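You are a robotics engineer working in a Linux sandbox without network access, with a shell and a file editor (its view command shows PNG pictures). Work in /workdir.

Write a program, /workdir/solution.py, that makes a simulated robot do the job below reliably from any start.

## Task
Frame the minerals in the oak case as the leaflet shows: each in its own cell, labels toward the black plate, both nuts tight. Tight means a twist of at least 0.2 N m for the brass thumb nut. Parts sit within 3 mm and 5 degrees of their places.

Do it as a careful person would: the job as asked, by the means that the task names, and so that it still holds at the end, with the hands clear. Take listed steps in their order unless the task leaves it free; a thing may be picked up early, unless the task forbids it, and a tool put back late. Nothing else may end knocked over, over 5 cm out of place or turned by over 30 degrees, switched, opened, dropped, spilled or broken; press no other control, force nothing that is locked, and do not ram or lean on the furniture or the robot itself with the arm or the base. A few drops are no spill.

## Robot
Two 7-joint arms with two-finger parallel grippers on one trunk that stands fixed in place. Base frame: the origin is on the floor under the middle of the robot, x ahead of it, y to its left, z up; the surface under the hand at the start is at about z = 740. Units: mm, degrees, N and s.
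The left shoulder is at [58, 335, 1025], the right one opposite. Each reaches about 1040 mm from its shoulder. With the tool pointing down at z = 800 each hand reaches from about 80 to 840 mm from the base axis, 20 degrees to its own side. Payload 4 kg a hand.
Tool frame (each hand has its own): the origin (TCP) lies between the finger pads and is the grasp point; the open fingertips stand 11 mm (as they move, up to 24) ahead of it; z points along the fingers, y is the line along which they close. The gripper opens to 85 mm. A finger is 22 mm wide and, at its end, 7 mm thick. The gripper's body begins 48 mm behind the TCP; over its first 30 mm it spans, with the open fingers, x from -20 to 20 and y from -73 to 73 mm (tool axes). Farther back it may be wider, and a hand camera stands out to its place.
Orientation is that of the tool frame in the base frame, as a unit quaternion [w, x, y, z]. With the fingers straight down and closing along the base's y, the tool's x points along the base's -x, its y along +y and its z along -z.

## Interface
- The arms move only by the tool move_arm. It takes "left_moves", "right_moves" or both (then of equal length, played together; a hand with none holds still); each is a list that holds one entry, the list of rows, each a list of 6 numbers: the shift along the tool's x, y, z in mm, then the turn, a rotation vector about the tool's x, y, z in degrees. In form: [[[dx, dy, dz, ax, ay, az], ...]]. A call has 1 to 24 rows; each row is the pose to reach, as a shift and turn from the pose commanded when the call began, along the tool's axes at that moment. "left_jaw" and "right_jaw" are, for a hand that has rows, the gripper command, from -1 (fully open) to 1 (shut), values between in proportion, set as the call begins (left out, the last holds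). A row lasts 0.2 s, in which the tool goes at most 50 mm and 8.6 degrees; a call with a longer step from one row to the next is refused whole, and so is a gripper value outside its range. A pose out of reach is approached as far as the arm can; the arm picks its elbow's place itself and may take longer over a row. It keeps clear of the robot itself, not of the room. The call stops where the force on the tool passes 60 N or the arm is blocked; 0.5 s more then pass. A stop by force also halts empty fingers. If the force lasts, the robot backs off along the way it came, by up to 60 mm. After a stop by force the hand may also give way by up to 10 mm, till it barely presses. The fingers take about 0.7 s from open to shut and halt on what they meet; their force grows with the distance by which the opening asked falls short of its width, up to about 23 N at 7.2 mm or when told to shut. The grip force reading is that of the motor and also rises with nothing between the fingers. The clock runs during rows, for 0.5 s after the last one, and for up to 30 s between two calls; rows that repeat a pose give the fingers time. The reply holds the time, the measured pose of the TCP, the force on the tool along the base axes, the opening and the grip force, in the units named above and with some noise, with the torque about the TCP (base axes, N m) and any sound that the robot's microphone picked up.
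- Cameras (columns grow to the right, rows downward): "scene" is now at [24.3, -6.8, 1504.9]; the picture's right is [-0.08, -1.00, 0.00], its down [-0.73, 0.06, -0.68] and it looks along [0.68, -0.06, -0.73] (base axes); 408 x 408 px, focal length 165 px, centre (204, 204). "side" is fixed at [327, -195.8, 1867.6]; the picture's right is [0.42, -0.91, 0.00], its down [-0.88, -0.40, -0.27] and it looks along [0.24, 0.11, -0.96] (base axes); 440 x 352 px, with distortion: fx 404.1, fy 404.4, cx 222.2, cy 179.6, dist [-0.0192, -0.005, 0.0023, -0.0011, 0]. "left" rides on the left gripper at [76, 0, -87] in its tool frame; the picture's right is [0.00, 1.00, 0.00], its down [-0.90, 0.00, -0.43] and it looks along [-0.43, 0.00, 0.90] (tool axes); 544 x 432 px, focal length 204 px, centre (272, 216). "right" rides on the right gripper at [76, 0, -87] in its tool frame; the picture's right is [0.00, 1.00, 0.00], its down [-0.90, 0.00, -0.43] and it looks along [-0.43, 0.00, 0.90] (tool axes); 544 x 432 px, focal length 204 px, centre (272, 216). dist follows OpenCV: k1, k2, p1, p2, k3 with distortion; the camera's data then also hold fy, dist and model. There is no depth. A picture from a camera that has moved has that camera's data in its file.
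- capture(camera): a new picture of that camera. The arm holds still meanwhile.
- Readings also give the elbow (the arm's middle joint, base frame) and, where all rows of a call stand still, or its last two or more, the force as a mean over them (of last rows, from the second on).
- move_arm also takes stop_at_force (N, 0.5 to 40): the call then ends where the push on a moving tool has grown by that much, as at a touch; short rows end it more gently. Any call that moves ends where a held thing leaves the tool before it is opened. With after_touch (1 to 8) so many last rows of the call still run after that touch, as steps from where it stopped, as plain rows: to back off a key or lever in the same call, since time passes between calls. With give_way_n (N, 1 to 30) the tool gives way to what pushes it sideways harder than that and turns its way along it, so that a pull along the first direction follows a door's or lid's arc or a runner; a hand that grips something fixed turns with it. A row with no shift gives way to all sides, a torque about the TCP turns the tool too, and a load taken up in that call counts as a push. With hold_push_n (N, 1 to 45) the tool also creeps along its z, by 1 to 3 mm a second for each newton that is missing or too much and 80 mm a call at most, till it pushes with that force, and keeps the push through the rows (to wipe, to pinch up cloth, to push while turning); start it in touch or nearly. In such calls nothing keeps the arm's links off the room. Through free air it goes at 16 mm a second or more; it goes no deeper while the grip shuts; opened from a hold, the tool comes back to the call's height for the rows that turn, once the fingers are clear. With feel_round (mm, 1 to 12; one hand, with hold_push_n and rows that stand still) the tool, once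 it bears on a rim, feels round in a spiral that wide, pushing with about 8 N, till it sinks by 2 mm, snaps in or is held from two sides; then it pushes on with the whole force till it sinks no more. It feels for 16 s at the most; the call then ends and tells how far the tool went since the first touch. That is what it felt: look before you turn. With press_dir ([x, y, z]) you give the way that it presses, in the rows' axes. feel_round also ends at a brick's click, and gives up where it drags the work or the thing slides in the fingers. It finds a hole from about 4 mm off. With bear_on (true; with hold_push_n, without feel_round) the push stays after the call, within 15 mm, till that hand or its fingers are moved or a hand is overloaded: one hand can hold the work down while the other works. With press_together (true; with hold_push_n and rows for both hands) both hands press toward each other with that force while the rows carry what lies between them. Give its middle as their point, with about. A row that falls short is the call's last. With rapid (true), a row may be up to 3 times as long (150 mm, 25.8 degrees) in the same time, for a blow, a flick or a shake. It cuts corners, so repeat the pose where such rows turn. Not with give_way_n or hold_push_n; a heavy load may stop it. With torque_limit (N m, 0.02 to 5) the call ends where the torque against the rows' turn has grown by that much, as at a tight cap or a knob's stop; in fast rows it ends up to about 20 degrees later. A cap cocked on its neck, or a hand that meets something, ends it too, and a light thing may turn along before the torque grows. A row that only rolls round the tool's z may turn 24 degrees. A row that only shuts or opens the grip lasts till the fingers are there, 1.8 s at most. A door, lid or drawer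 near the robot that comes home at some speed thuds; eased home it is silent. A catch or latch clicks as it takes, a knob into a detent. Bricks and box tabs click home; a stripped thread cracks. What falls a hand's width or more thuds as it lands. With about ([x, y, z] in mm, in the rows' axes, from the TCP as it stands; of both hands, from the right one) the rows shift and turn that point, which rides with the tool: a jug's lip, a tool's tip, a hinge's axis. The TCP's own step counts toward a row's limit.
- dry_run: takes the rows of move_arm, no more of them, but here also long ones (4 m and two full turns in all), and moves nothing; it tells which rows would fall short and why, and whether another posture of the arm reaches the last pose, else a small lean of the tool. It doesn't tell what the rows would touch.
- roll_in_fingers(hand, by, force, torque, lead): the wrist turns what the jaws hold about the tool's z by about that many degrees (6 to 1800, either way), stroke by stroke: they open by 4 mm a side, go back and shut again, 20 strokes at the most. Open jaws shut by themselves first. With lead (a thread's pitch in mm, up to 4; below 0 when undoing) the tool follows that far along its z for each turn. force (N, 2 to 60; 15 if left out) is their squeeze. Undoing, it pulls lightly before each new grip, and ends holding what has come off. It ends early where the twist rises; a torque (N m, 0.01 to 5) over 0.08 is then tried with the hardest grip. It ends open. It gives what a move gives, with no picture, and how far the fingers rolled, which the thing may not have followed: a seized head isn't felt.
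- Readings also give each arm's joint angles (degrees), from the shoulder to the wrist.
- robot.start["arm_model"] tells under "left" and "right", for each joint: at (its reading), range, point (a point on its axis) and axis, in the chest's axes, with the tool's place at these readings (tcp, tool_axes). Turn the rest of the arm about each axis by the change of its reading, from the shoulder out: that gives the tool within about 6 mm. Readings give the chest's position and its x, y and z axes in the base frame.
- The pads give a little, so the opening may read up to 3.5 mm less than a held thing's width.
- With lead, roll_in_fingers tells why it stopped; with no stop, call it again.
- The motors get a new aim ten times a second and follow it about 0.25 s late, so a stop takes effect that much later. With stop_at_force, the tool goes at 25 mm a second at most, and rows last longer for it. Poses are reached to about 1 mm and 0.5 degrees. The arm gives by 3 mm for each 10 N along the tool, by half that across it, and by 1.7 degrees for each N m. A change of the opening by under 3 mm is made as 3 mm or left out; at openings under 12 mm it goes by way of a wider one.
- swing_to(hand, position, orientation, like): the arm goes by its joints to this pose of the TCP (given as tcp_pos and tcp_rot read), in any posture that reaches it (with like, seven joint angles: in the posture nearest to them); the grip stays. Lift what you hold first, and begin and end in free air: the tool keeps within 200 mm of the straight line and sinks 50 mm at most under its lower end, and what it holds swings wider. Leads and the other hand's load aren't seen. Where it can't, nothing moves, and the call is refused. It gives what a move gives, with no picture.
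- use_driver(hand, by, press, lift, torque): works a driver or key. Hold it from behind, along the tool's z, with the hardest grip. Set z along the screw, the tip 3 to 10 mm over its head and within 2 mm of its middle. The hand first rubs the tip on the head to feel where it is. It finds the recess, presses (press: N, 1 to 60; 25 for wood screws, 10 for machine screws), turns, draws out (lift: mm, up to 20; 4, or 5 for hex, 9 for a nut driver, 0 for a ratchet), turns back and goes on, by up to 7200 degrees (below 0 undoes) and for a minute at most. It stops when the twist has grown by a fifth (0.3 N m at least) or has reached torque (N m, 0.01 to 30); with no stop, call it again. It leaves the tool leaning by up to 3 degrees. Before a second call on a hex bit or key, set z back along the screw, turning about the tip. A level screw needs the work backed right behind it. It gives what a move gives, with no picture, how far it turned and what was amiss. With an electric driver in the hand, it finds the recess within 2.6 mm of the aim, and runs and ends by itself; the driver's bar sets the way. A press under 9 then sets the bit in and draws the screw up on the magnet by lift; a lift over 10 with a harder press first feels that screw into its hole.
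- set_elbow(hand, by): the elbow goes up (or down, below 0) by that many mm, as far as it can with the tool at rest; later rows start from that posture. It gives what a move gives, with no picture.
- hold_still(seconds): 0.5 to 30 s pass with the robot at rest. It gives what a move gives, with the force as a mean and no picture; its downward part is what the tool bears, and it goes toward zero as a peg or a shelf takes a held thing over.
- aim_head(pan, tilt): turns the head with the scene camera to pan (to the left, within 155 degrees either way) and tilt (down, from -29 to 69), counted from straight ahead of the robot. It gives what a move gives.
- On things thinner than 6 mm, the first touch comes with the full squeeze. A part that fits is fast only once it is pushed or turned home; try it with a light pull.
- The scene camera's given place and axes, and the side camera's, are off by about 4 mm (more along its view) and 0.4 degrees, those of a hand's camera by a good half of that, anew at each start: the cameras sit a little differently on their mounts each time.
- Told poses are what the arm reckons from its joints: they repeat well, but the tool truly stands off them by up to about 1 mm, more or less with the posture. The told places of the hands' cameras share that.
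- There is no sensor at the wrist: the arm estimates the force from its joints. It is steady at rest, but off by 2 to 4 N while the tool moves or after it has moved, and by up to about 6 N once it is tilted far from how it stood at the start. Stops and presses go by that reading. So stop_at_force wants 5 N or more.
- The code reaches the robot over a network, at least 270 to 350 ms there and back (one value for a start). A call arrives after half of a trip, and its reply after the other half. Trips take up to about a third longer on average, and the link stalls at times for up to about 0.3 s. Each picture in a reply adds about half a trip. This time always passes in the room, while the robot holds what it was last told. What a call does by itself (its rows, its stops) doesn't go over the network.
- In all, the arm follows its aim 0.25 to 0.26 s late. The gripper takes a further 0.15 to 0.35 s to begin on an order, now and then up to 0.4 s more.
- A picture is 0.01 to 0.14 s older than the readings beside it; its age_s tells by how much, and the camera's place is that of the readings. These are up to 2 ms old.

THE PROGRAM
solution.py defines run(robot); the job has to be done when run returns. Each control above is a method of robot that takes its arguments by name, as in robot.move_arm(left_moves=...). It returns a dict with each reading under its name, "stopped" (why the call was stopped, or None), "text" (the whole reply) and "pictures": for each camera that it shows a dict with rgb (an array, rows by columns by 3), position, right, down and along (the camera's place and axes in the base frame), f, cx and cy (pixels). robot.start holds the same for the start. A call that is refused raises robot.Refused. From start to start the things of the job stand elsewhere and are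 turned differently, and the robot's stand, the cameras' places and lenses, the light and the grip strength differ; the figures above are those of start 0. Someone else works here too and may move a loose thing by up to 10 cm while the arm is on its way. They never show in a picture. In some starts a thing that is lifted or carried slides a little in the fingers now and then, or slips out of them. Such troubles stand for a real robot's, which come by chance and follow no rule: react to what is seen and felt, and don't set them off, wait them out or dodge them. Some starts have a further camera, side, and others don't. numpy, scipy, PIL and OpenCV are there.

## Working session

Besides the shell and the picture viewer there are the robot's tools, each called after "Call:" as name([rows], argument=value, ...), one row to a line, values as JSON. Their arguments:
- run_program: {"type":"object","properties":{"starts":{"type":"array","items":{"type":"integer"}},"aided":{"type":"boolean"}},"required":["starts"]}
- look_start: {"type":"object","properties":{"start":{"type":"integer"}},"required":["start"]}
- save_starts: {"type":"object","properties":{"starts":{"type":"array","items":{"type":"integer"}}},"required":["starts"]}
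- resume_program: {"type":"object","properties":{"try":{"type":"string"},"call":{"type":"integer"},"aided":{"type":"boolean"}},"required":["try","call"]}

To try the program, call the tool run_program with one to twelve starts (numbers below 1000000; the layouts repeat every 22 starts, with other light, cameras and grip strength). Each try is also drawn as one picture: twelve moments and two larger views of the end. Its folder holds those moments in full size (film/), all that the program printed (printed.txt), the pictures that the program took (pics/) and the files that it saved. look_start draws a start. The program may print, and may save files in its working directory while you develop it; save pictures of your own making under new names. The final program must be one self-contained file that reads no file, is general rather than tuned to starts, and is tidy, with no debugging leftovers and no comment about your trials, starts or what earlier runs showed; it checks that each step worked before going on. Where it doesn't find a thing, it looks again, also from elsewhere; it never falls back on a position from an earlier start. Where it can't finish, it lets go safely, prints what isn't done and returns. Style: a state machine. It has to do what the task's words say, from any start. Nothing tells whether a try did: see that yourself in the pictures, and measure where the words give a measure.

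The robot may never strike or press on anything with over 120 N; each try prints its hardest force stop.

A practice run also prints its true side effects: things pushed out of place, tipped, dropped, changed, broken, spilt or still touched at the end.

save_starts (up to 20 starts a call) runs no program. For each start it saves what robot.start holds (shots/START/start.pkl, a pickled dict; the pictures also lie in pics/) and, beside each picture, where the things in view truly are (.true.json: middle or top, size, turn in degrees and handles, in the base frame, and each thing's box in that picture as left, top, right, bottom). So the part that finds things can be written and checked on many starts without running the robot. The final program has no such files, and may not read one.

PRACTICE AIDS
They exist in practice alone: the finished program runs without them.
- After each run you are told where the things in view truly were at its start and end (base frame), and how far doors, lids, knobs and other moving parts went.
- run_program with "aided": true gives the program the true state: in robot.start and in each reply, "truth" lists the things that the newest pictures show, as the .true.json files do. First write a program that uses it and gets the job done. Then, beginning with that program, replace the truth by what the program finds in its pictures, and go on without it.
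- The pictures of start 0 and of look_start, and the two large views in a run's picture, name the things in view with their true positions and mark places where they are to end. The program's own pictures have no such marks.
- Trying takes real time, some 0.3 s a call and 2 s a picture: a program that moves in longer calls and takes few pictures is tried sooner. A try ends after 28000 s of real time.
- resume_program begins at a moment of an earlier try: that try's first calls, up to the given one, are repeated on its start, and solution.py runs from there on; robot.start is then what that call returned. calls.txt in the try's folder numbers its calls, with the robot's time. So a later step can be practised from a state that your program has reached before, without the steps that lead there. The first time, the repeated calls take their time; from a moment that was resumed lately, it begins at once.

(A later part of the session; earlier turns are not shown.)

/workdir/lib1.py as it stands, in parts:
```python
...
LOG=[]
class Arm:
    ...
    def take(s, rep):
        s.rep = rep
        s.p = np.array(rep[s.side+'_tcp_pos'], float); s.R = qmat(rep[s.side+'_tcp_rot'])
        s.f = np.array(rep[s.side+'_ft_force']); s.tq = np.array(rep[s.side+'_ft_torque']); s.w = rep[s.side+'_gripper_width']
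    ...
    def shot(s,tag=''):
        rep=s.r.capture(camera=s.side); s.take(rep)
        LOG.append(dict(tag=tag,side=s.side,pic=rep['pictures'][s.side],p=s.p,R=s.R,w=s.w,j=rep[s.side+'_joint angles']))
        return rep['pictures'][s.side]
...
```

Call:
run_program(starts=[5,3,1], aided=true)

```text
start 5: the program crashed; ended at 1 s after 1 calls; force stops 0; side effects: none; picture: runs/006_start5/film.png
truly, at the start (base frame, mm): oak specimen case middle [536.0, -76.0, 784.0], turned -94.0 degrees; long divider middle [661.0, -85.0, 760.0], turned -94.0 degrees; short divider middle [727.0, 71.0, 760.0], turned -94.0 degrees; short divider middle [716.0, -89.0, 760.0], turned -94.0 degrees; short divider middle [704.0, -249.0, 760.0], turned -94.0 degrees; amethyst specimen middle [588.0, 322.0, 767.0], turned -91.0 degrees; pyrite specimen middle [487.0, 153.0, 766.0], turned -98.0 degrees; malachite specimen middle [669.0, 228.0, 766.0], turned -92.0 degrees; rose quartz specimen middle [500.0, 329.0, 767.0], turned -89.0 degrees; jasper specimen middle [575.0, 147.0, 766.0], turned -96.0 degrees; lapis specimen middle [663.0, 140.0, 766.0], turned -90.0 degrees; calcite specimen middle [494.0, 241.0, 767.0], turned -99.0 degrees; obsidian specimen middle [582.0, 234.0, 767.0], turned -93.0 degrees; glazed oak front middle [571.0, -424.0, 756.0], turned -4.0 degrees; brass thumb nut middle [486.0, -288.0, 756.0], turned -94.0 degrees; brass thumb nut middle [560.0, -293.0, 756.0], turned -94.0 degrees
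truly, at the end (base frame, mm): oak specimen case middle [536.0, -76.0, 784.0], turned -94.0 degrees; long divider middle [661.0, -85.0, 760.0], turned -94.0 degrees; short divider middle [727.0, 71.0, 760.0], turned -94.0 degrees; short divider middle [716.0, -89.0, 760.0], turned -94.0 degrees; short divider middle [704.0, -249.0, 760.0], turned -94.0 degrees; amethyst specimen middle [588.0, 322.0, 767.0], turned -91.0 degrees; pyrite specimen middle [487.0, 153.0, 766.0], turned -98.0 degrees; malachite specimen middle [669.0, 228.0, 766.0], turned -92.0 degrees; rose quartz specimen middle [500.0, 329.0, 767.0], turned -89.0 degrees; jasper specimen middle [575.0, 147.0, 766.0], turned -96.0 degrees; lapis specimen middle [663.0, 140.0, 766.0], turned -90.0 degrees; calcite specimen middle [494.0, 241.0, 767.0], turned -99.0 degrees; obsidian specimen middle [582.0, 234.0, 767.0], turned -93.0 degrees; glazed oak front middle [571.0, -424.0, 756.0], turned -4.0 degrees; brass thumb nut middle [486.0, -288.0, 756.0], turned -94.0 degrees; brass thumb nut middle [560.0, -293.0, 756.0], turned -94.0 degrees
Traceback (most recent call last):
  File "solution.py", line 47, in run
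    L.shot('start');Rr.shot('start')
    ~~~~~~^^^^^^^^^
  File "solution.py", line 35, in shot
    rep=s.r.capture(camera=s.side); s.take(rep)
                                    ~~~~~~^^^^^
  File "solution.py", line 15, in take
    s.p = np.array(rep[s.side+'_tcp_pos'], float); s.R = qmat(rep[s.side+'_tcp_rot'])
                   ~~~^^^^^^^^^^^^^^^^^^^
KeyError: 'left_tcp_pos'

start 3: the program crashed; ended at 0 s after 1 calls; force stops 0; side effects: none; picture: runs/006_start3/film.png
truly, at the start (base frame, mm): oak specimen case middle [560.0, -52.0, 784.0], turned -86.0 degrees; long divider middle [685.0, -42.0, 760.0], turned -86.0 degrees; short divider middle [727.0, 122.0, 760.0], turned -86.0 degrees; short divider middle [740.0, -38.0, 760.0], turned -86.0 degrees; short divider middle [752.0, -197.0, 760.0], turned -86.0 degrees; amethyst specimen middle [552.0, 350.0, 767.0], turned -83.0 degrees; pyrite specimen middle [478.0, 168.0, 766.0], turned -90.0 degrees; malachite specimen middle [647.0, 269.0, 766.0], turned -84.0 degrees; rose quartz specimen middle [465.0, 343.0, 767.0], turned -81.0 degrees; jasper specimen middle [566.0, 175.0, 766.0], turned -88.0 degrees; lapis specimen middle [654.0, 181.0, 766.0], turned -82.0 degrees; calcite specimen middle [471.0, 256.0, 767.0], turned -91.0 degrees; obsidian specimen middle [559.0, 262.0, 767.0], turned -85.0 degrees; glazed oak front middle [647.0, -391.0, 756.0], turned 4.0 degrees; brass thumb nut middle [542.0, -269.0, 756.0], turned -86.0 degrees; brass thumb nut middle [617.0, -263.0, 756.0], turned -86.0 degrees
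truly, at the end (base frame, mm): oak specimen case middle [560.0, -52.0, 784.0], turned -86.0 degrees; long divider middle [685.0, -42.0, 760.0], turned -86.0 degrees; short divider middle [727.0, 122.0, 760.0], turned -86.0 degrees; short divider middle [740.0, -38.0, 760.0], turned -86.0 degrees; short divider middle [752.0, -197.0, 760.0], turned -86.0 degrees; amethyst specimen middle [552.0, 350.0, 767.0], turned -83.0 degrees; pyrite specimen middle [478.0, 168.0, 766.0], turned -90.0 degrees; malachite specimen middle [647.0, 269.0, 766.0], turned -84.0 degrees; rose quartz specimen middle [465.0, 343.0, 767.0], turned -81.0 degrees; jasper specimen middle [566.0, 175.0, 766.0], turned -88.0 degrees; lapis specimen middle [654.0, 181.0, 766.0], turned -82.0 degrees; calcite specimen middle [471.0, 256.0, 767.0], turned -91.0 degrees; obsidian specimen middle [559.0, 262.0, 767.0], turned -85.0 degrees; glazed oak front middle [647.0, -391.0, 756.0], turned 4.0 degrees; brass thumb nut middle [542.0, -269.0, 756.0], turned -86.0 degrees; brass thumb nut middle [617.0, -263.0, 756.0], turned -86.0 degrees
Traceback (most recent call last):
  File "solution.py", line 47, in run
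    L.shot('start');Rr.shot('start')
    ~~~~~~^^^^^^^^^
  File "solution.py", line 35, in shot
    rep=s.r.capture(camera=s.side); s.take(rep)
                                    ~~~~~~^^^^^
  File "solution.py", line 15, in take
    s.p = np.array(rep[s.side+'_tcp_pos'], float); s.R = qmat(rep[s.side+'_tcp_rot'])
                   ~~~^^^^^^^^^^^^^^^^^^^
KeyError: 'left_tcp_pos'

start 1: the program crashed; ended at 1 s after 1 calls; force stops 0; side effects: none; picture: runs/006_start1/film.png
truly, at the start (base frame, mm): oak specimen case middle [546.0, -33.0, 784.0], turned -92.0 degrees; long divider middle [671.0, -37.0, 760.0], turned -92.0 degrees; short divider middle [731.0, 121.0, 760.0], turned -92.0 degrees; short divider middle [726.0, -39.0, 760.0], turned -92.0 degrees; short divider middle [721.0, -199.0, 760.0], turned -92.0 degrees; amethyst specimen middle [581.0, 367.0, 767.0], turned -89.0 degrees; pyrite specimen middle [488.0, 194.0, 766.0], turned -96.0 degrees; malachite specimen middle [667.0, 276.0, 766.0], turned -90.0 degrees; rose quartz specimen middle [494.0, 370.0, 767.0], turned -87.0 degrees; jasper specimen middle [576.0, 191.0, 766.0], turned -94.0 degrees; lapis specimen middle [664.0, 188.0, 766.0], turned -88.0 degrees; calcite specimen middle [491.0, 282.0, 767.0], turned -97.0 degrees; obsidian specimen middle [579.0, 279.0, 767.0], turned -91.0 degrees; glazed oak front middle [595.0, -380.0, 756.0], turned -2.0 degrees; brass thumb nut middle [504.0, -247.0, 756.0], turned -92.0 degrees; brass thumb nut middle [579.0, -249.0, 756.0], turned -92.0 degrees
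truly, at the end (base frame, mm): oak specimen case middle [546.0, -33.0, 784.0], turned -92.0 degrees; long divider middle [671.0, -37.0, 760.0], turned -92.0 degrees; short divider middle [731.0, 121.0, 760.0], turned -92.0 degrees; short divider middle [726.0, -39.0, 760.0], turned -92.0 degrees; short divider middle [721.0, -199.0, 760.0], turned -92.0 degrees; amethyst specimen middle [581.0, 367.0, 767.0], turned -89.0 degrees; pyrite specimen middle [488.0, 194.0, 766.0], turned -96.0 degrees; malachite specimen middle [667.0, 276.0, 766.0], turned -90.0 degrees; rose quartz specimen middle [494.0, 370.0, 767.0], turned -87.0 degrees; jasper specimen middle [576.0, 191.0, 766.0], turned -94.0 degrees; lapis specimen middle [664.0, 188.0, 766.0], turned -88.0 degrees; calcite specimen middle [491.0, 282.0, 767.0], turned -97.0 degrees; obsidian specimen middle [579.0, 279.0, 767.0], turned -91.0 degrees; glazed oak front middle [595.0, -380.0, 756.0], turned -2.0 degrees; brass thumb nut middle [504.0, -247.0, 756.0], turned -92.0 degrees; brass thumb nut middle [579.0, -249.0, 756.0], turned -92.0 degrees
Traceback (most recent call last):
  File "solution.py", line 47, in run
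    L.shot('start');Rr.shot('start')
    ~~~~~~^^^^^^^^^
  File "solution.py", line 35, in shot
    rep=s.r.capture(camera=s.side); s.take(rep)
                                    ~~~~~~^^^^^
  File "solution.py", line 15, in take
    s.p = np.array(rep[s.side+'_tcp_pos'], float); s.R = qmat(rep[s.side+'_tcp_rot'])
                   ~~~^^^^^^^^^^^^^^^^^^^
KeyError: 'left_tcp_pos'
```

```bash
cd /workdir; python3 - <<'E'
s=open('lib1.py').read()
s=s.replace("rep=s.r.capture(camera=s.side); s.take(rep)\n","rep=s.r.capture(camera=s.side)\n        if not LOG: print(rep['text'],list(rep))\n").replace("j=rep[s.side+'_joint angles']))","j=s.rep[s.side+'_joint angles']))")
open('lib1.py','w').write(s)
E
cat lib1.py e3.py > solution.py
```

```text
(no output)
```

Call:
run_program(starts=[5], aided=true)

```text
start 5: the program ran to its end; ended at 135 s after 91 calls; force stops 0; side effects: none; picture: runs/007_start5/film.png
truly, at the start (base frame, mm): oak specimen case middle [536.0, -76.0, 784.0], turned -94.0 degrees; long divider middle [661.0, -85.0, 760.0], turned -94.0 degrees; short divider middle [727.0, 71.0, 760.0], turned -94.0 degrees; short divider middle [716.0, -89.0, 760.0], turned -94.0 degrees; short divider middle [704.0, -249.0, 760.0], turned -94.0 degrees; amethyst specimen middle [588.0, 322.0, 767.0], turned -91.0 degrees; pyrite specimen middle [487.0, 153.0, 766.0], turned -98.0 degrees; malachite specimen middle [669.0, 228.0, 766.0], turned -92.0 degrees; rose quartz specimen middle [500.0, 329.0, 767.0], turned -89.0 degrees; jasper specimen middle [575.0, 147.0, 766.0], turned -96.0 degrees; lapis specimen middle [663.0, 140.0, 766.0], turned -90.0 degrees; calcite specimen middle [494.0, 241.0, 767.0], turned -99.0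 degrees; obsidian specimen middle [582.0, 234.0, 767.0], turned -93.0 degrees; glazed oak front middle [571.0, -424.0, 756.0], turned -4.0 degrees; brass thumb nut middle [486.0, -288.0, 756.0], turned -94.0 degrees; brass thumb nut middle [560.0, -293.0, 756.0], turned -94.0 degrees
truly, at the end (base frame, mm): oak specimen case middle [536.0, -76.0, 784.0], turned -94.0 degrees; long divider middle [661.0, -85.0, 760.0], turned -94.0 degrees; short divider middle [727.0, 71.0, 760.0], turned -94.0 degrees; short divider middle [716.0, -89.0, 760.0], turned -94.0 degrees; short divider middle [704.0, -249.0, 760.0], turned -94.0 degrees; amethyst specimen middle [588.0, 322.0, 767.0], turned -91.0 degrees; pyrite specimen middle [487.0, 153.0, 766.0], turned -98.0 degrees; malachite specimen middle [669.0, 228.0, 766.0], turned -92.0 degrees; rose quartz specimen middle [500.0, 329.0, 767.0], turned -89.0 degrees; jasper specimen middle [575.0, 147.0, 766.0], turned -96.0 degrees; lapis specimen middle [663.0, 140.0, 766.0], turned -90.0 degrees; calcite specimen middle [494.0, 241.0, 767.0], turned -99.0 degrees; obsidian specimen middle [582.0, 234.0, 767.0], turned -93.0 degrees; glazed oak front middle [571.0, -424.0, 756.0], turned -4.0 degrees; brass thumb nut middle [486.0, -288.0, 756.0], turned -94.0 degrees; brass thumb nut middle [560.0, -293.0, 756.0], turned -94.0 degrees
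6] [  6.6 -46.4 -38.2] F [-2.3  2.4 -0.9] T [-0.41 -0.26  0.05] w 85.1 0.0 [-25  65 -53 145 -51 -90  19] None []
 r t 90.6 [ 487.9 -392.6 1000.6] [ 0.5 -0.1  0.1] F [ 0.6  0.4 -0.6] T [ 0.04  0.11 -0.1 ] w 85.1 0.1 [ -53   51  -92   90 -130  -91  142] None []
 r t 92.3 [ 350.  -330.6 1049.2] [-0.3 -0.2 -0.3] F [ 1.1  1.1 -0.1] T [-0.08  0.23 -0.08] w 85.1 0.0 [ -66   39 -111  106 -144  -90  130] None []
 l t 95.9 [ 501.8  -72.5 1010.9] [ 0.3  0.2 -3.7] F [ 1.4  0.5 -0.8] T [-0.01  0.14 -0.01] w 85.1 0.1 [ 67  57  81  52 -58 104 -11] None []
 l t 98.8 [481.6 -71.5 881.3] [ 0.2  0.2 -4.1] F [ 1.7 -0.6 -1.5] T [0.03 0.29 0.06] w 85.1 0.1 [ 75  64  79  71 -62  89  -2] None []
 l t 101.4 [ 501.5 -105.9  903.4] [ 0.  0. 41.] F [-0.3  0.7 -1.9] T [-0.16  0.05  0.09] w 85.1 0.1 [ 71  67  82  58 -66  96 -54] None []
 l t 104.1 [ 533.7 -121.1  903.3] [-0.1 -0.1 86.1] F [ 1.9  1.1 -0.4] T [-0.25  0.39  0.01] w 85.1 0.1 [  65   70   85   47  -72  100 -104] None []
 l t 108.0 [490.9 -72.8 902.8] [-0.2  0.1 -4.4] F [ 2.4  0.5 -0.3] T [-0.02  0.38 -0.02] w 85.1 0.0 [ 73  63  79  68 -61  91  -3] None []
 l t 110.7 [505.8 -41.5 903.1] [ -0.1  -0.  -48.7] F [ 0.8 -0.4 -0.7] T [ 0.01 -0.04  0.12] w 85.1 0.0 [ 70  59  74  70 -56  87  44] None []
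 l t 113.4 [540.2 -31.3 903.2] [  0.4   0.1 -94.3] F [ 0.7  0.3 -1. ] T [-0.04  0.19  0.08] w 85.1 0.1 [ 63  57  65  65 -50  84  86] None []
 l t 115.8 [516.9 -40.  879.6] [ -0.3 -24.9 -63.7] F [-0.4 -0.1  0.9] T [ 0.07 -0.05  0.06] w 85.1 0.1 [ 69  49  64  99 -76  61  87] None []
 l t 118.9 [495.4 -72.4 879.9] [  0.2 -25.4  -3.9] F [ 0.  -0.1 -0.8] T [0.1  0.05 0.  ] w 85.1 0.0 [ 93  64  85  94 -66  58   3] None []
 l t 121.9 [ 512.9 -110.2  878. ] [  0.2 -24.8  55.9] F [ 0.7 -0.5  0.2] T [0.   0.03 0.  ] w 85.1 0.0 [ 76  78  92  46 -57  97 -81] None []
 l t 125.0 [ 478.1 -115.   899.2] [20.   0.3 -4.3] F [2.  0.5 0.1] T [-0.05  0.25  0.02] w 85.1 0.1 [ 68  73  81  34 -55 109 -26] None []
 l t 127.6 [483.7 -30.2 898.6] [-20.3  -0.3  -4. ] F [-1.4  0.5 -0.3] T [-0.14 -0.2  -0.09] w 85.1 0.0 [ 69  54  75  92 -73  84  21] None []
 l t 130.5 [541.6 235.7 902.7] [-0.1  0.2 -4. ] F [ 1.   0.1 -0.6] T [-0.09  0.01 -0.07] w 85.1 0.0 [ 52  56  83  91 -56  83  39] None []
 l t 132.3 [522.9 236.4 833.6] [ 0.6 -0.2 -3.7] F [0.8 1.5 0.7] T [-0.28  0.1   0.13] w 85.1 0.0 [ 53  61  79 100 -62  75  44] None []
 l t 134.8 [ 523.1  236.6 1000. ] [-0.5  0.1  0.1] F [ 0.6  1.3 -0.8] T [-0.19 -0.02 -0.07] w 85.1 0.1 [ 55  48  90  86 -49  93  32] None []
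```

```bash
cd /workdir; ls runs/007*; cut -c1-330 runs/007*/printed.txt
```

```text
calls.txt
film
film.png
log.pkl
pics
printed.txt
solution.py
taken ['stopped', 'text', 'taken', 'truth', 'pictures']
 l t 4.2 [ 492.3  229.5 1043.9] [-0.2 -0.1  0.3] F [ 1.6  0.6 -0.3] T [-0.01  0.27 -0.03] w 85.1 0.2 [ 60  39  88  86 -40  92  25] None []
 r t 7.7 [ 425.3 -174.6 1090.8] [ 0.5 -0.3 -0.3] F [ 0.8  1.7 -1.4] T [-0.11  0.13  0.  ] w 85.1 0.0 [ 75  20  74  87 -20  87  -1] None []
right hand would fall short: row 1, 2 (row 1: joint 6 at its end (1 is at the shoulder); short by 352.0 mm and 0.0 degrees; another posture of the arm reaches the last pose)
 l t 9.9 [ 350.4  331.1 1050.2] [-0.2 -0.2 -0.5] F [ 1.  -0.7  0.3] T [0.06 0.11 0.09] w 85.1 0.2 [ 83  25 114 109 -23  83  38] None []
 r t 11.7 [ 500.5  -73.2 1011.7] [-0.4  0.3 -3.6] F [ 1.2  1.2 -0.7] T [-0.23  0.22 -0.02] w 85.1 0.1 [ 64  39  64  75 -35  86  -6] None []
 r t 13.8 [481.2 -72.8 882.6] [ 0.1  0.1 -4.1] F [ 0.7  0.4 -0.2] T [0.01 0.16 0.06] w 85.1 0.1 [ 66  46  61  92 -42  68   0] None []
 r t 16.5 [ 501.6 -105.   903.5] [-0.  -0.1 41.4] F [ 0.8  2.1 -0.6] T [-0.23  0.14  0.05] w 85.1 0.1 [ 56  40  50  90 -32  66  42] None []
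 r t 19.1 [ 533.2 -120.9  903.9] [-0.1  0.2 85.7] F [ 1.2  2.  -1.2] T [-0.35  0.22 -0.07] w 85.1 0.1 [ 46  39  39  85 -26  65  83] None []
 r t 22.9 [490.3 -72.4 902.2] [ 0.1 -0.2 -4.2] F [-0.7 -0.5  0. ] T [ 0.22 -0.28 -0.05] w 85.1 0.1 [ 65  44  61  89 -40  70  -1] None []
 r t 25.4 [507.4 -42.5 902.9] [ -0.3  -0.1 -48.9] F [-0.2  0.5  0.3] T [-0.08 -0.13  0.03] w 85.1 0.0 [ 67  52  70  82 -49  79 -45] None []
 r t 28.1 [538.8 -31.6 903.6] [ -0.    0.2 -94.1] F [ 1.3  0.6 -0.6] T [-0.19  0.21 -0.06] w 85.1 0.0 [ 64  59  76  75 -56  86 -89] None []
 r t 30.7 [518.1 -38.3 879.6] [ -0.3 -24.8 -63.7] F [ 0.3  3.  -0.7] T [-0.35 -0.04 -0.15] w 85.1 0.0 [ 78  67  80  76 -41  78 -72] None []
 r t 33.9 [495.  -73.6 879.1] [  0.3 -25.2  -4.1] F [ 0.1  1.2 -1.5] T [-0.22  0.05 -0.02] w 85.1 0.1 [ 82  40  62 113 -44  30  -2] None []
 r t 36.9 [ 512.5 -110.2  879.7] [ -0.4 -25.   56.3] F [ 0.3 -0.4 -2.1] T [0.19 0.09 0.08] w 85.1 0.1 [ 19  27   4 113 -42  26  76] None []
 r t 39.9 [ 478.2 -114.8  898.1] [20.1  0.1 -4.3] F [ 0.9  0.7 -1.9] T [ 0.12  0.13 -0.02] w 85.1 0.0 [ 32  28  25 106 -42  51  13] None []
 r t 42.7 [484.2 -29.5 898.5] [-20.1   0.2  -3.9] F [-0.7  1.9  0.4] T [-0.2  -0.24  0.09] w 85.1 0.0 [ 62  50  39  68 -13  82 -31] None []
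 r t 45.2 [ 551.4 -206.5  902.9] [ 0.1  0.1 -3.9] F [ 0.5  1.4 -0.7] T [-0.16  0.04 -0.21] w 85.1 0.1 [ 34  37  34  87 -22  63   1] None []
 r t 47.5 [ 648.7 -175.5  821.9] [ -0.2 -20.1  -4.2] F [-0.5 -0.7 -2.3] T [ 0.   -0.29  0.14] w 85.1 0.1 [ 37  46  31  93 -28  30   0] None []
 r t 50.3 [654.9 -84.6 824.5] [  0.1 -20.3  -3.9] F [-0.1  0.8 -2.4] T [-0.04 -0.09  0.03] w 85.1 0.1 [ 47  50  35  84 -28  36 -10] None []
 r t 55.0 [ 651.8 -217.9  842.1] [ 0.3 -0.1 85.8] F [1.2 1.1 0.7] T [-0.21  0.19 -0.02] w 85.1 0.1 [13 50  6 67 -5 64 79] None []
 r t 56.8 [ 703.2 -273.5  813.3] [-0.1  0.1 86.4] F [ 0.   0.3 -0.4] T [-0.11 -0.1  -0.06] w 85.1 0.0 [ 7 58  6 56 -5 66 84] None []
 r t 58.9 [ 649.7 -239.   812.9] [-0.1  0.1 85.7] F [ 1.9  0.4 -0.5] T [ 0.16  0.25 -0.1 ] w 85.1 0.1 [12 51  7 70 -6 58 81] None []
 r t 62.8 [ 485.2 -288.7  862.9] [ 0.4 -0.3 -4.2] F [ 1.1  0.7 -1. ] T [0.12 0.14 0.03] w 85.1 0.0 [ 27  31  31 107 -22  48  11] None []
 r t 64.7 [ 505.7 -289.4  802.1] [-0.4  0.4 -3.6] F [ 0.5  1.5 -0.3] T [-0.29 -0.01  0.03] w 85.1 0.0 [ 23  39  27 105 -25  42  14] None []
 r t 67.0 [ 556.6 -423.7  903.5] [-0.1  0.1 -4.1] F [ 1.3  0.8 -1.8] T [-0.1   0.3  -0.04] w 85.1 0.0 [  8  36  32  88 -20  62  24] None []
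 r t 69.2 [ 608.  -426.4  813.4] [ 0.3 -0.1 -4. ] F [ 0.   0.  -0.3] T [ 0.04 -0.01 -0.12] w 85.1 0.0 [  6  49  29  81 -26  56  26] None []
 r t 72.4 [ 397.6 -412.1  812.1] [-0.1 -0.1 -3.9] F [-0.3 -0.4 -0.1] T [ 0.    0.13 -0.09] w 85.1 0.0 [  6  29  27 124 -25  32  35] None []
 r t 77.0 [ 573.7 -384.8  813.3] [  0.2  -0.3 -94. ] F [ 1.   1.4 -1. ] T [-0.34  0.22 -0.03] w 85.1 0.1 [ 23  51  52  91 -45  60 -52] None []
 r t 81.0 [ 494.6 -408.4  792.9] [  7.3 -46.2 -40.4] F [-1.1  2.7 -2.7] T [-0.41 -0.36 -0.01] w 85.1 0.1 [ 11  47   4 145 -31 -55 -19] None []
 r t 83.1 [ 493.7 -406.1  793.6] [  7.1 -46.4 -39.8] F [-1.1  1.7  0.1] T [-0.21 -0.13  0.04] w 85.1 0.0 [  2  48  -9 145 -37 -61  -9] None []
 r t 86.4 [ 488.3 -392.9  794.6] [  6.6 -46.4 -38.2] F [-2.3  2.4 -0.9] T [-0.41 -0.26  0.05] w 85.1 0.0 [-25  65 -53 145 -51 -90  19] None []
 r t 90.6 [ 487.9 -392.6 1000.6] [ 0.5 -0.1  0.1] F [ 0.6  0.4 -0.6] T [ 0.04  0.11 -0.1 ] w 85.1 0.1 [ -53   51  -92   90 -130  -91  142] None []
 r t 92.3 [ 350.  -330.6 1049.2] [-0.3 -0.2 -0.3] F [ 1.1  1.1 -0.1] T [-0.08  0.23 -0.08] w 85.1 0.0 [ -66   39 -111  106 -144  -90  130] None []
 l t 95.9 [ 501.8  -72.5 1010.9] [ 0.3  0.2 -3.7] F [ 1.4  0.5 -0.8] T [-0.01  0.14 -0.01] w 85.1 0.1 [ 67  57  81  52 -58 104 -11] None []
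 l t 98.8 [481.6 -71.5 881.3] [ 0.2  0.2 -4.1] F [ 1.7 -0.6 -1.5] T [0.03 0.29 0.06] w 85.1 0.1 [ 75  64  79  71 -62  89  -2] None []
 l t 101.4 [ 501.5 -105.9  903.4] [ 0.  0. 41.] F [-0.3  0.7 -1.9] T [-0.16  0.05  0.09] w 85.1 0.1 [ 71  67  82  58 -66  96 -54] None []
 l t 104.1 [ 533.7 -121.1  903.3] [-0.1 -0.1 86.1] F [ 1.9  1.1 -0.4] T [-0.25  0.39  0.01] w 85.1 0.1 [  65   70   85   47  -72  100 -104] None []
 l t 108.0 [490.9 -72.8 902.8] [-0.2  0.1 -4.4] F [ 2.4  0.5 -0.3] T [-0.02  0.38 -0.02] w 85.1 0.0 [ 73  63  79  68 -61  91  -3] None []
 l t 110.7 [505.8 -41.5 903.1] [ -0.1  -0.  -48.7] F [ 0.8 -0.4 -0.7] T [ 0.01 -0.04  0.12] w 85.1 0.0 [ 70  59  74  70 -56  87  44] None []
 l t 113.4 [540.2 -31.3 903.2] [  0.4   0.1 -94.3] F [ 0.7  0.3 -1. ] T [-0.04  0.19  0.08] w 85.1 0.1 [ 63  57  65  65 -50  84  86] None []
 l t 115.8 [516.9 -40.  879.6] [ -0.3 -24.9 -63.7] F [-0.4 -0.1  0.9] T [ 0.07 -0.05  0.06] w 85.1 0.1 [ 69  49  64  99 -76  61  87] None []
 l t 118.9 [495.4 -72.4 879.9] [  0.2 -25.4  -3.9] F [ 0.  -0.1 -0.8] T [0.1  0.05 0.  ] w 85.1 0.0 [ 93  64  85  94 -66  58   3] None []
 l t 121.9 [ 512.9 -110.2  878. ] [  0.2 -24.8  55.9] F [ 0.7 -0.5  0.2] T [0.   0.03 0.  ] w 85.1 0.0 [ 76  78  92  46 -57  97 -81] None []
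 l t 125.0 [ 478.1 -115.   899.2] [20.   0.3 -4.3] F [2.  0.5 0.1] T [-0.05  0.25  0.02] w 85.1 0.1 [ 68  73  81  34 -55 109 -26] None []
 l t 127.6 [483.7 -30.2 898.6] [-20.3  -0.3  -4. ] F [-1.4  0.5 -0.3] T [-0.14 -0.2  -0.09] w 85.1 0.0 [ 69  54  75  92 -73  84  21] None []
 l t 130.5 [541.6 235.7 902.7] [-0.1  0.2 -4. ] F [ 1.   0.1 -0.6] T [-0.09  0.01 -0.07] w 85.1 0.0 [ 52  56  83  91 -56  83  39] None []
 l t 132.3 [522.9 236.4 833.6] [ 0.6 -0.2 -3.7] F [0.8 1.5 0.7] T [-0.28  0.1   0.13] w 85.1 0.0 [ 53  61  79 100 -62  75  44] None []
 l t 134.8 [ 523.1  236.6 1000. ] [-0.5  0.1  0.1] F [ 0.6  1.3 -0.8] T [-0.19 -0.02 -0.07] w 85.1 0.1 [ 55  48  90  86 -49  93  32] None []
```

```bash
cd /workdir; cat > c2.py <<'E'
import pickle,numpy as np,cv2
from lib1 import *
G=pickle.load(open('runs/007_start5/log.pkl','rb'))
for i,g in enumerate(G):
    p=g['pic']; C=np.c_[p['right'],p['down'],p['along']]
    print(i,g['tag'],g['side'][0],(g['R'].T@(p['position']-g['p'])).round(1),(p['position']-g['p']-g['R']@[76,0,-87]).round(1),(g['R'].T@C)[:,2].round(4),(g['R'].T@C)[:,0].round(4))
print({k:v for k,v in p.items() if k!='rgb'})
ims=[G[i]['pic']['rgb'][:300] for i in (3,5,14,15,17,18,19,20,21,22,23,24)]
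W=np.vstack([np.hstack(ims[i:i+3]) for i in range(0,12,3)])
cv2.imwrite('v/a.png',cv2.resize(W[...,::-1],None,fx=1.2,fy=1.2,interpolation=cv2.INTER_CUBIC))
E
python3 c2.py
```

```text
0 start l [ 75.1   1.  -88.2] [0.9 1.  1.2] [-4.300e-01 -4.000e-04  9.029e-01] [-9.e-04  1.e+00  0.e+00]
1 start r [ 74.9   0.5 -86.7] [ 1.1  0.5 -0.3] [-4.318e-01 -5.000e-04  9.020e-01] [6.e-04 1.e+00 9.e-04]
2 case r [ 74.9   0.8 -86.7] [-1.2 -0.7 -0.3] [-4.300e-01 -8.000e-04  9.028e-01] [-2.0000e-03  1.0001e+00 -1.0000e-04]
3 case r [ 74.5  -0.  -87.5] [-1.5  0.2  0.5] [-4.287e-01 -3.000e-04  9.035e-01] [-1.e-04  1.e+00  2.e-04]
4 case r [ 75.    0.9 -87.5] [-0.2 -1.4  0.5] [-0.4294 -0.0018  0.9031] [-3.e-03  1.e+00  6.e-04]
5 case r [ 75.    0.5 -86.7] [ 0.4 -1.1 -0.3] [-4.290e-01 -8.000e-04  9.033e-01] [-3.1e-03  1.0e+00 -6.0e-04]
6 case r [ 75.4   0.5 -87.3] [-0.6 -0.4  0.3] [-4.307e-01 -3.000e-04  9.025e-01] [0.0022 1.0001 0.0014]
7 case r [ 75.4   0.3 -86.9] [-0.7  0.2 -0.1] [-0.4319 -0.0011  0.9019] [0.0021 1.     0.0022]
8 case r [ 74.6   0.9 -86.9] [-0.8  1.4 -0.1] [-4.301e-01 -1.000e-04  9.028e-01] [1.e-03 1.e+00 6.e-04]
9 case r [ 75.1   0.5 -86.3] [-0.6  0.3 -1. ] [-0.4315 -0.0024  0.9021] [-9.0e-04  1.0e+00  2.1e-03]
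10 case r [ 74.6   0.1 -87.1] [-1.3  0.  -0.5] [-4.294e-01 -3.000e-04  9.031e-01] [-2.0000e-04  1.0001e+00  2.0000e-04]
11 case r [ 74.9   0.6 -87. ] [-0.1 -1.1 -0.4] [-0.4287 -0.0014  0.9035] [-3.1e-03  1.0e+00  1.0e-04]
12 case r [ 75.    0.9 -86.4] [-1.  -0.6 -0.8] [-4.303e-01 -4.000e-04  9.027e-01] [0.0017 1.     0.0013]
13 case r [ 74.8   0.2 -86.6] [-1.2 -0.2 -0.3] [-0.4308 -0.003   0.9025] [-3.0e-04  1.0e+00  3.2e-03]
14 div r [ 75.1   0.2 -87. ] [-0.9 -0.2 -0. ] [-0.4284  0.0014  0.9036] [-0.0027  1.     -0.0028]
15 div r [ 75.1   0.4 -87.3] [-1.  -0.3  0. ] [-0.4277 -0.0017  0.9039] [-2.1e-03  1.0e+00  9.0e-04]
16 div r [ 75.    0.3 -86.9] [-0.9 -0.3 -0.4] [-4.292e-01 -7.000e-04  9.032e-01] [-3.e-04  1.e+00  5.e-04]
17 div r [ 74.9   0.4 -86.7] [ 0.3 -1.1 -0.3] [-4.309e-01 -1.000e-04  9.024e-01] [-1.1e-03  1.0e+00 -4.0e-04]
18 div r [ 74.9  -0.3 -87. ] [-0.4 -1.1  0. ] [-0.4301  0.0025  0.9028] [-0.0015  1.     -0.0035]
19 div r [ 74.5   0.3 -86.5] [ 0.2 -1.5 -0.5] [-4.295e-01  2.000e-04  9.030e-01] [ 2.e-04  1.e+00 -1.e-04]
20 nut r [ 75.9  -0.8 -87. ] [-0.   0.8 -0. ] [-0.4303  0.0038  0.9026] [ 0.0035  1.     -0.0026]
21 nut r [ 75.2   0.4 -87.7] [-0.9 -0.4  0.7] [-0.428  -0.0015  0.9038] [-7.0e-04  1.0e+00  1.3e-03]
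22 front r [ 75.1   0.4 -87.2] [-0.9 -0.3  0.2] [-4.289e-01  2.000e-04  9.033e-01] [1.2e-03 1.0e+00 4.0e-04]
23 front r [ 74.8   0.4 -86.7] [-1.2 -0.3 -0.3] [-0.4295 -0.0012  0.9032] [-8.e-04  1.e+00  9.e-04]
24 front r [ 75.    0.7 -86.7] [-1.1 -0.6 -0.3] [-0.4295 -0.0017  0.9031] [-0.0011  1.      0.0013]
25 front r [ 74.9   0.3 -87. ] [-0.2  1.1 -0. ] [-0.4315 -0.0017  0.9022] [-0.      1.      0.0019]
26 front r [ 75.1   0.2 -86.5] [-0.3  0.  -1. ] [-0.4308 -0.0013  0.9024] [4.0000e-04 1.0001e+00 1.6000e-03]
27 nut r [ 74.8   0.5 -86.9] [-0.9  0.  -1. ] [-0.4302 -0.      0.9028] [-1.6000e-03  1.0001e+00 -7.0000e-04]
28 plate r [ 75.1   0.2 -87. ] [-0.6  0.2 -0.6] [-0.4295 -0.001   0.903 ] [-0.0000e+00  1.0001e+00  9.0000e-04]
29 case l [ 75.2   0.7 -88. ] [-0.9 -0.6  1. ] [-4.286e-01 -7.000e-04  9.035e-01] [-0.0015  1.0001  0.    ]
30 case l [ 74.9   0.7 -88. ] [-1.1 -0.7  1. ] [-4.289e-01 -5.000e-04  9.034e-01] [-6.e-04  1.e+00  1.e-04]
31 case l [ 75.6   0.8 -87.7] [ 0.2 -0.9  0.7] [-4.308e-01 -6.000e-04  9.024e-01] [-2.4e-03  1.0e+00 -5.0e-04]
32 case l [ 75.3   0.6 -87.8] [ 0.6 -0.7  0.8] [-0.4308 -0.      0.9025] [-0.0028  1.     -0.0013]
33 case l [ 75.    0.5 -88.3] [-1.1 -0.4  1.3] [-4.289e-01 -6.000e-04  9.033e-01] [0.0038 1.     0.0025]
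34 case l [ 75.6   0.9 -87.8] [-1.  -0.3  0.8] [-0.4308 -0.0021  0.9024] [8.0e-04 1.0e+00 2.7e-03]
35 case l [ 75.6   1.1 -88.1] [-1.1  0.5  1.1] [-4.309e-01  1.000e-04  9.024e-01] [8.0000e-04 1.0001e+00 3.0000e-04]
36 case l [ 74.7   0.1 -88.2] [-0.9  1.4  0.6] [-0.4297 -0.001   0.903 ] [-8.000e-04  9.999e-01  6.000e-04]
37 case l [ 75.    0.8 -87.7] [-1.2 -0.7  0.2] [-4.303e-01 -6.000e-04  9.027e-01] [-2.8e-03  1.0e+00 -8.0e-04]
38 case l [ 75.5   0.6 -88.7] [-0.2 -1.4  1.3] [-4.304e-01  1.000e-04  9.026e-01] [-0.0022  1.     -0.0013]
39 case l [ 75.4   0.7 -87.8] [-0.7 -0.9  0.6] [-4.304e-01 -6.000e-04  9.027e-01] [0.001  1.     0.0012]
40 case l [ 75.6   0.4 -88.2] [-0.4  0.   1.3] [-0.4301 -0.0023  0.9028] [7.e-04 1.e+00 3.e-03]
41 spec l [ 75.1   1.4 -88.5] [-1.  -1.3  1.5] [-0.4286 -0.0036  0.9035] [4.0e-04 1.0e+00 4.1e-03]
42 spec l [ 75.2   1.1 -87.5] [-0.9 -1.1  0.5] [-0.4318  0.0016  0.9018] [-0.      1.     -0.0018]
{'position': array([597.5, 229.6, 921.4]), 'right': array([-0.064 , -0.9979, -0.0083]), 'down': array([-0.9018,  0.0543,  0.4286]), 'along': array([-0.4271,  0.0349, -0.9034]), 'f': 204.3, 'cx': 272.0, 'cy': 216.0, 'age_s': 0.052}
```

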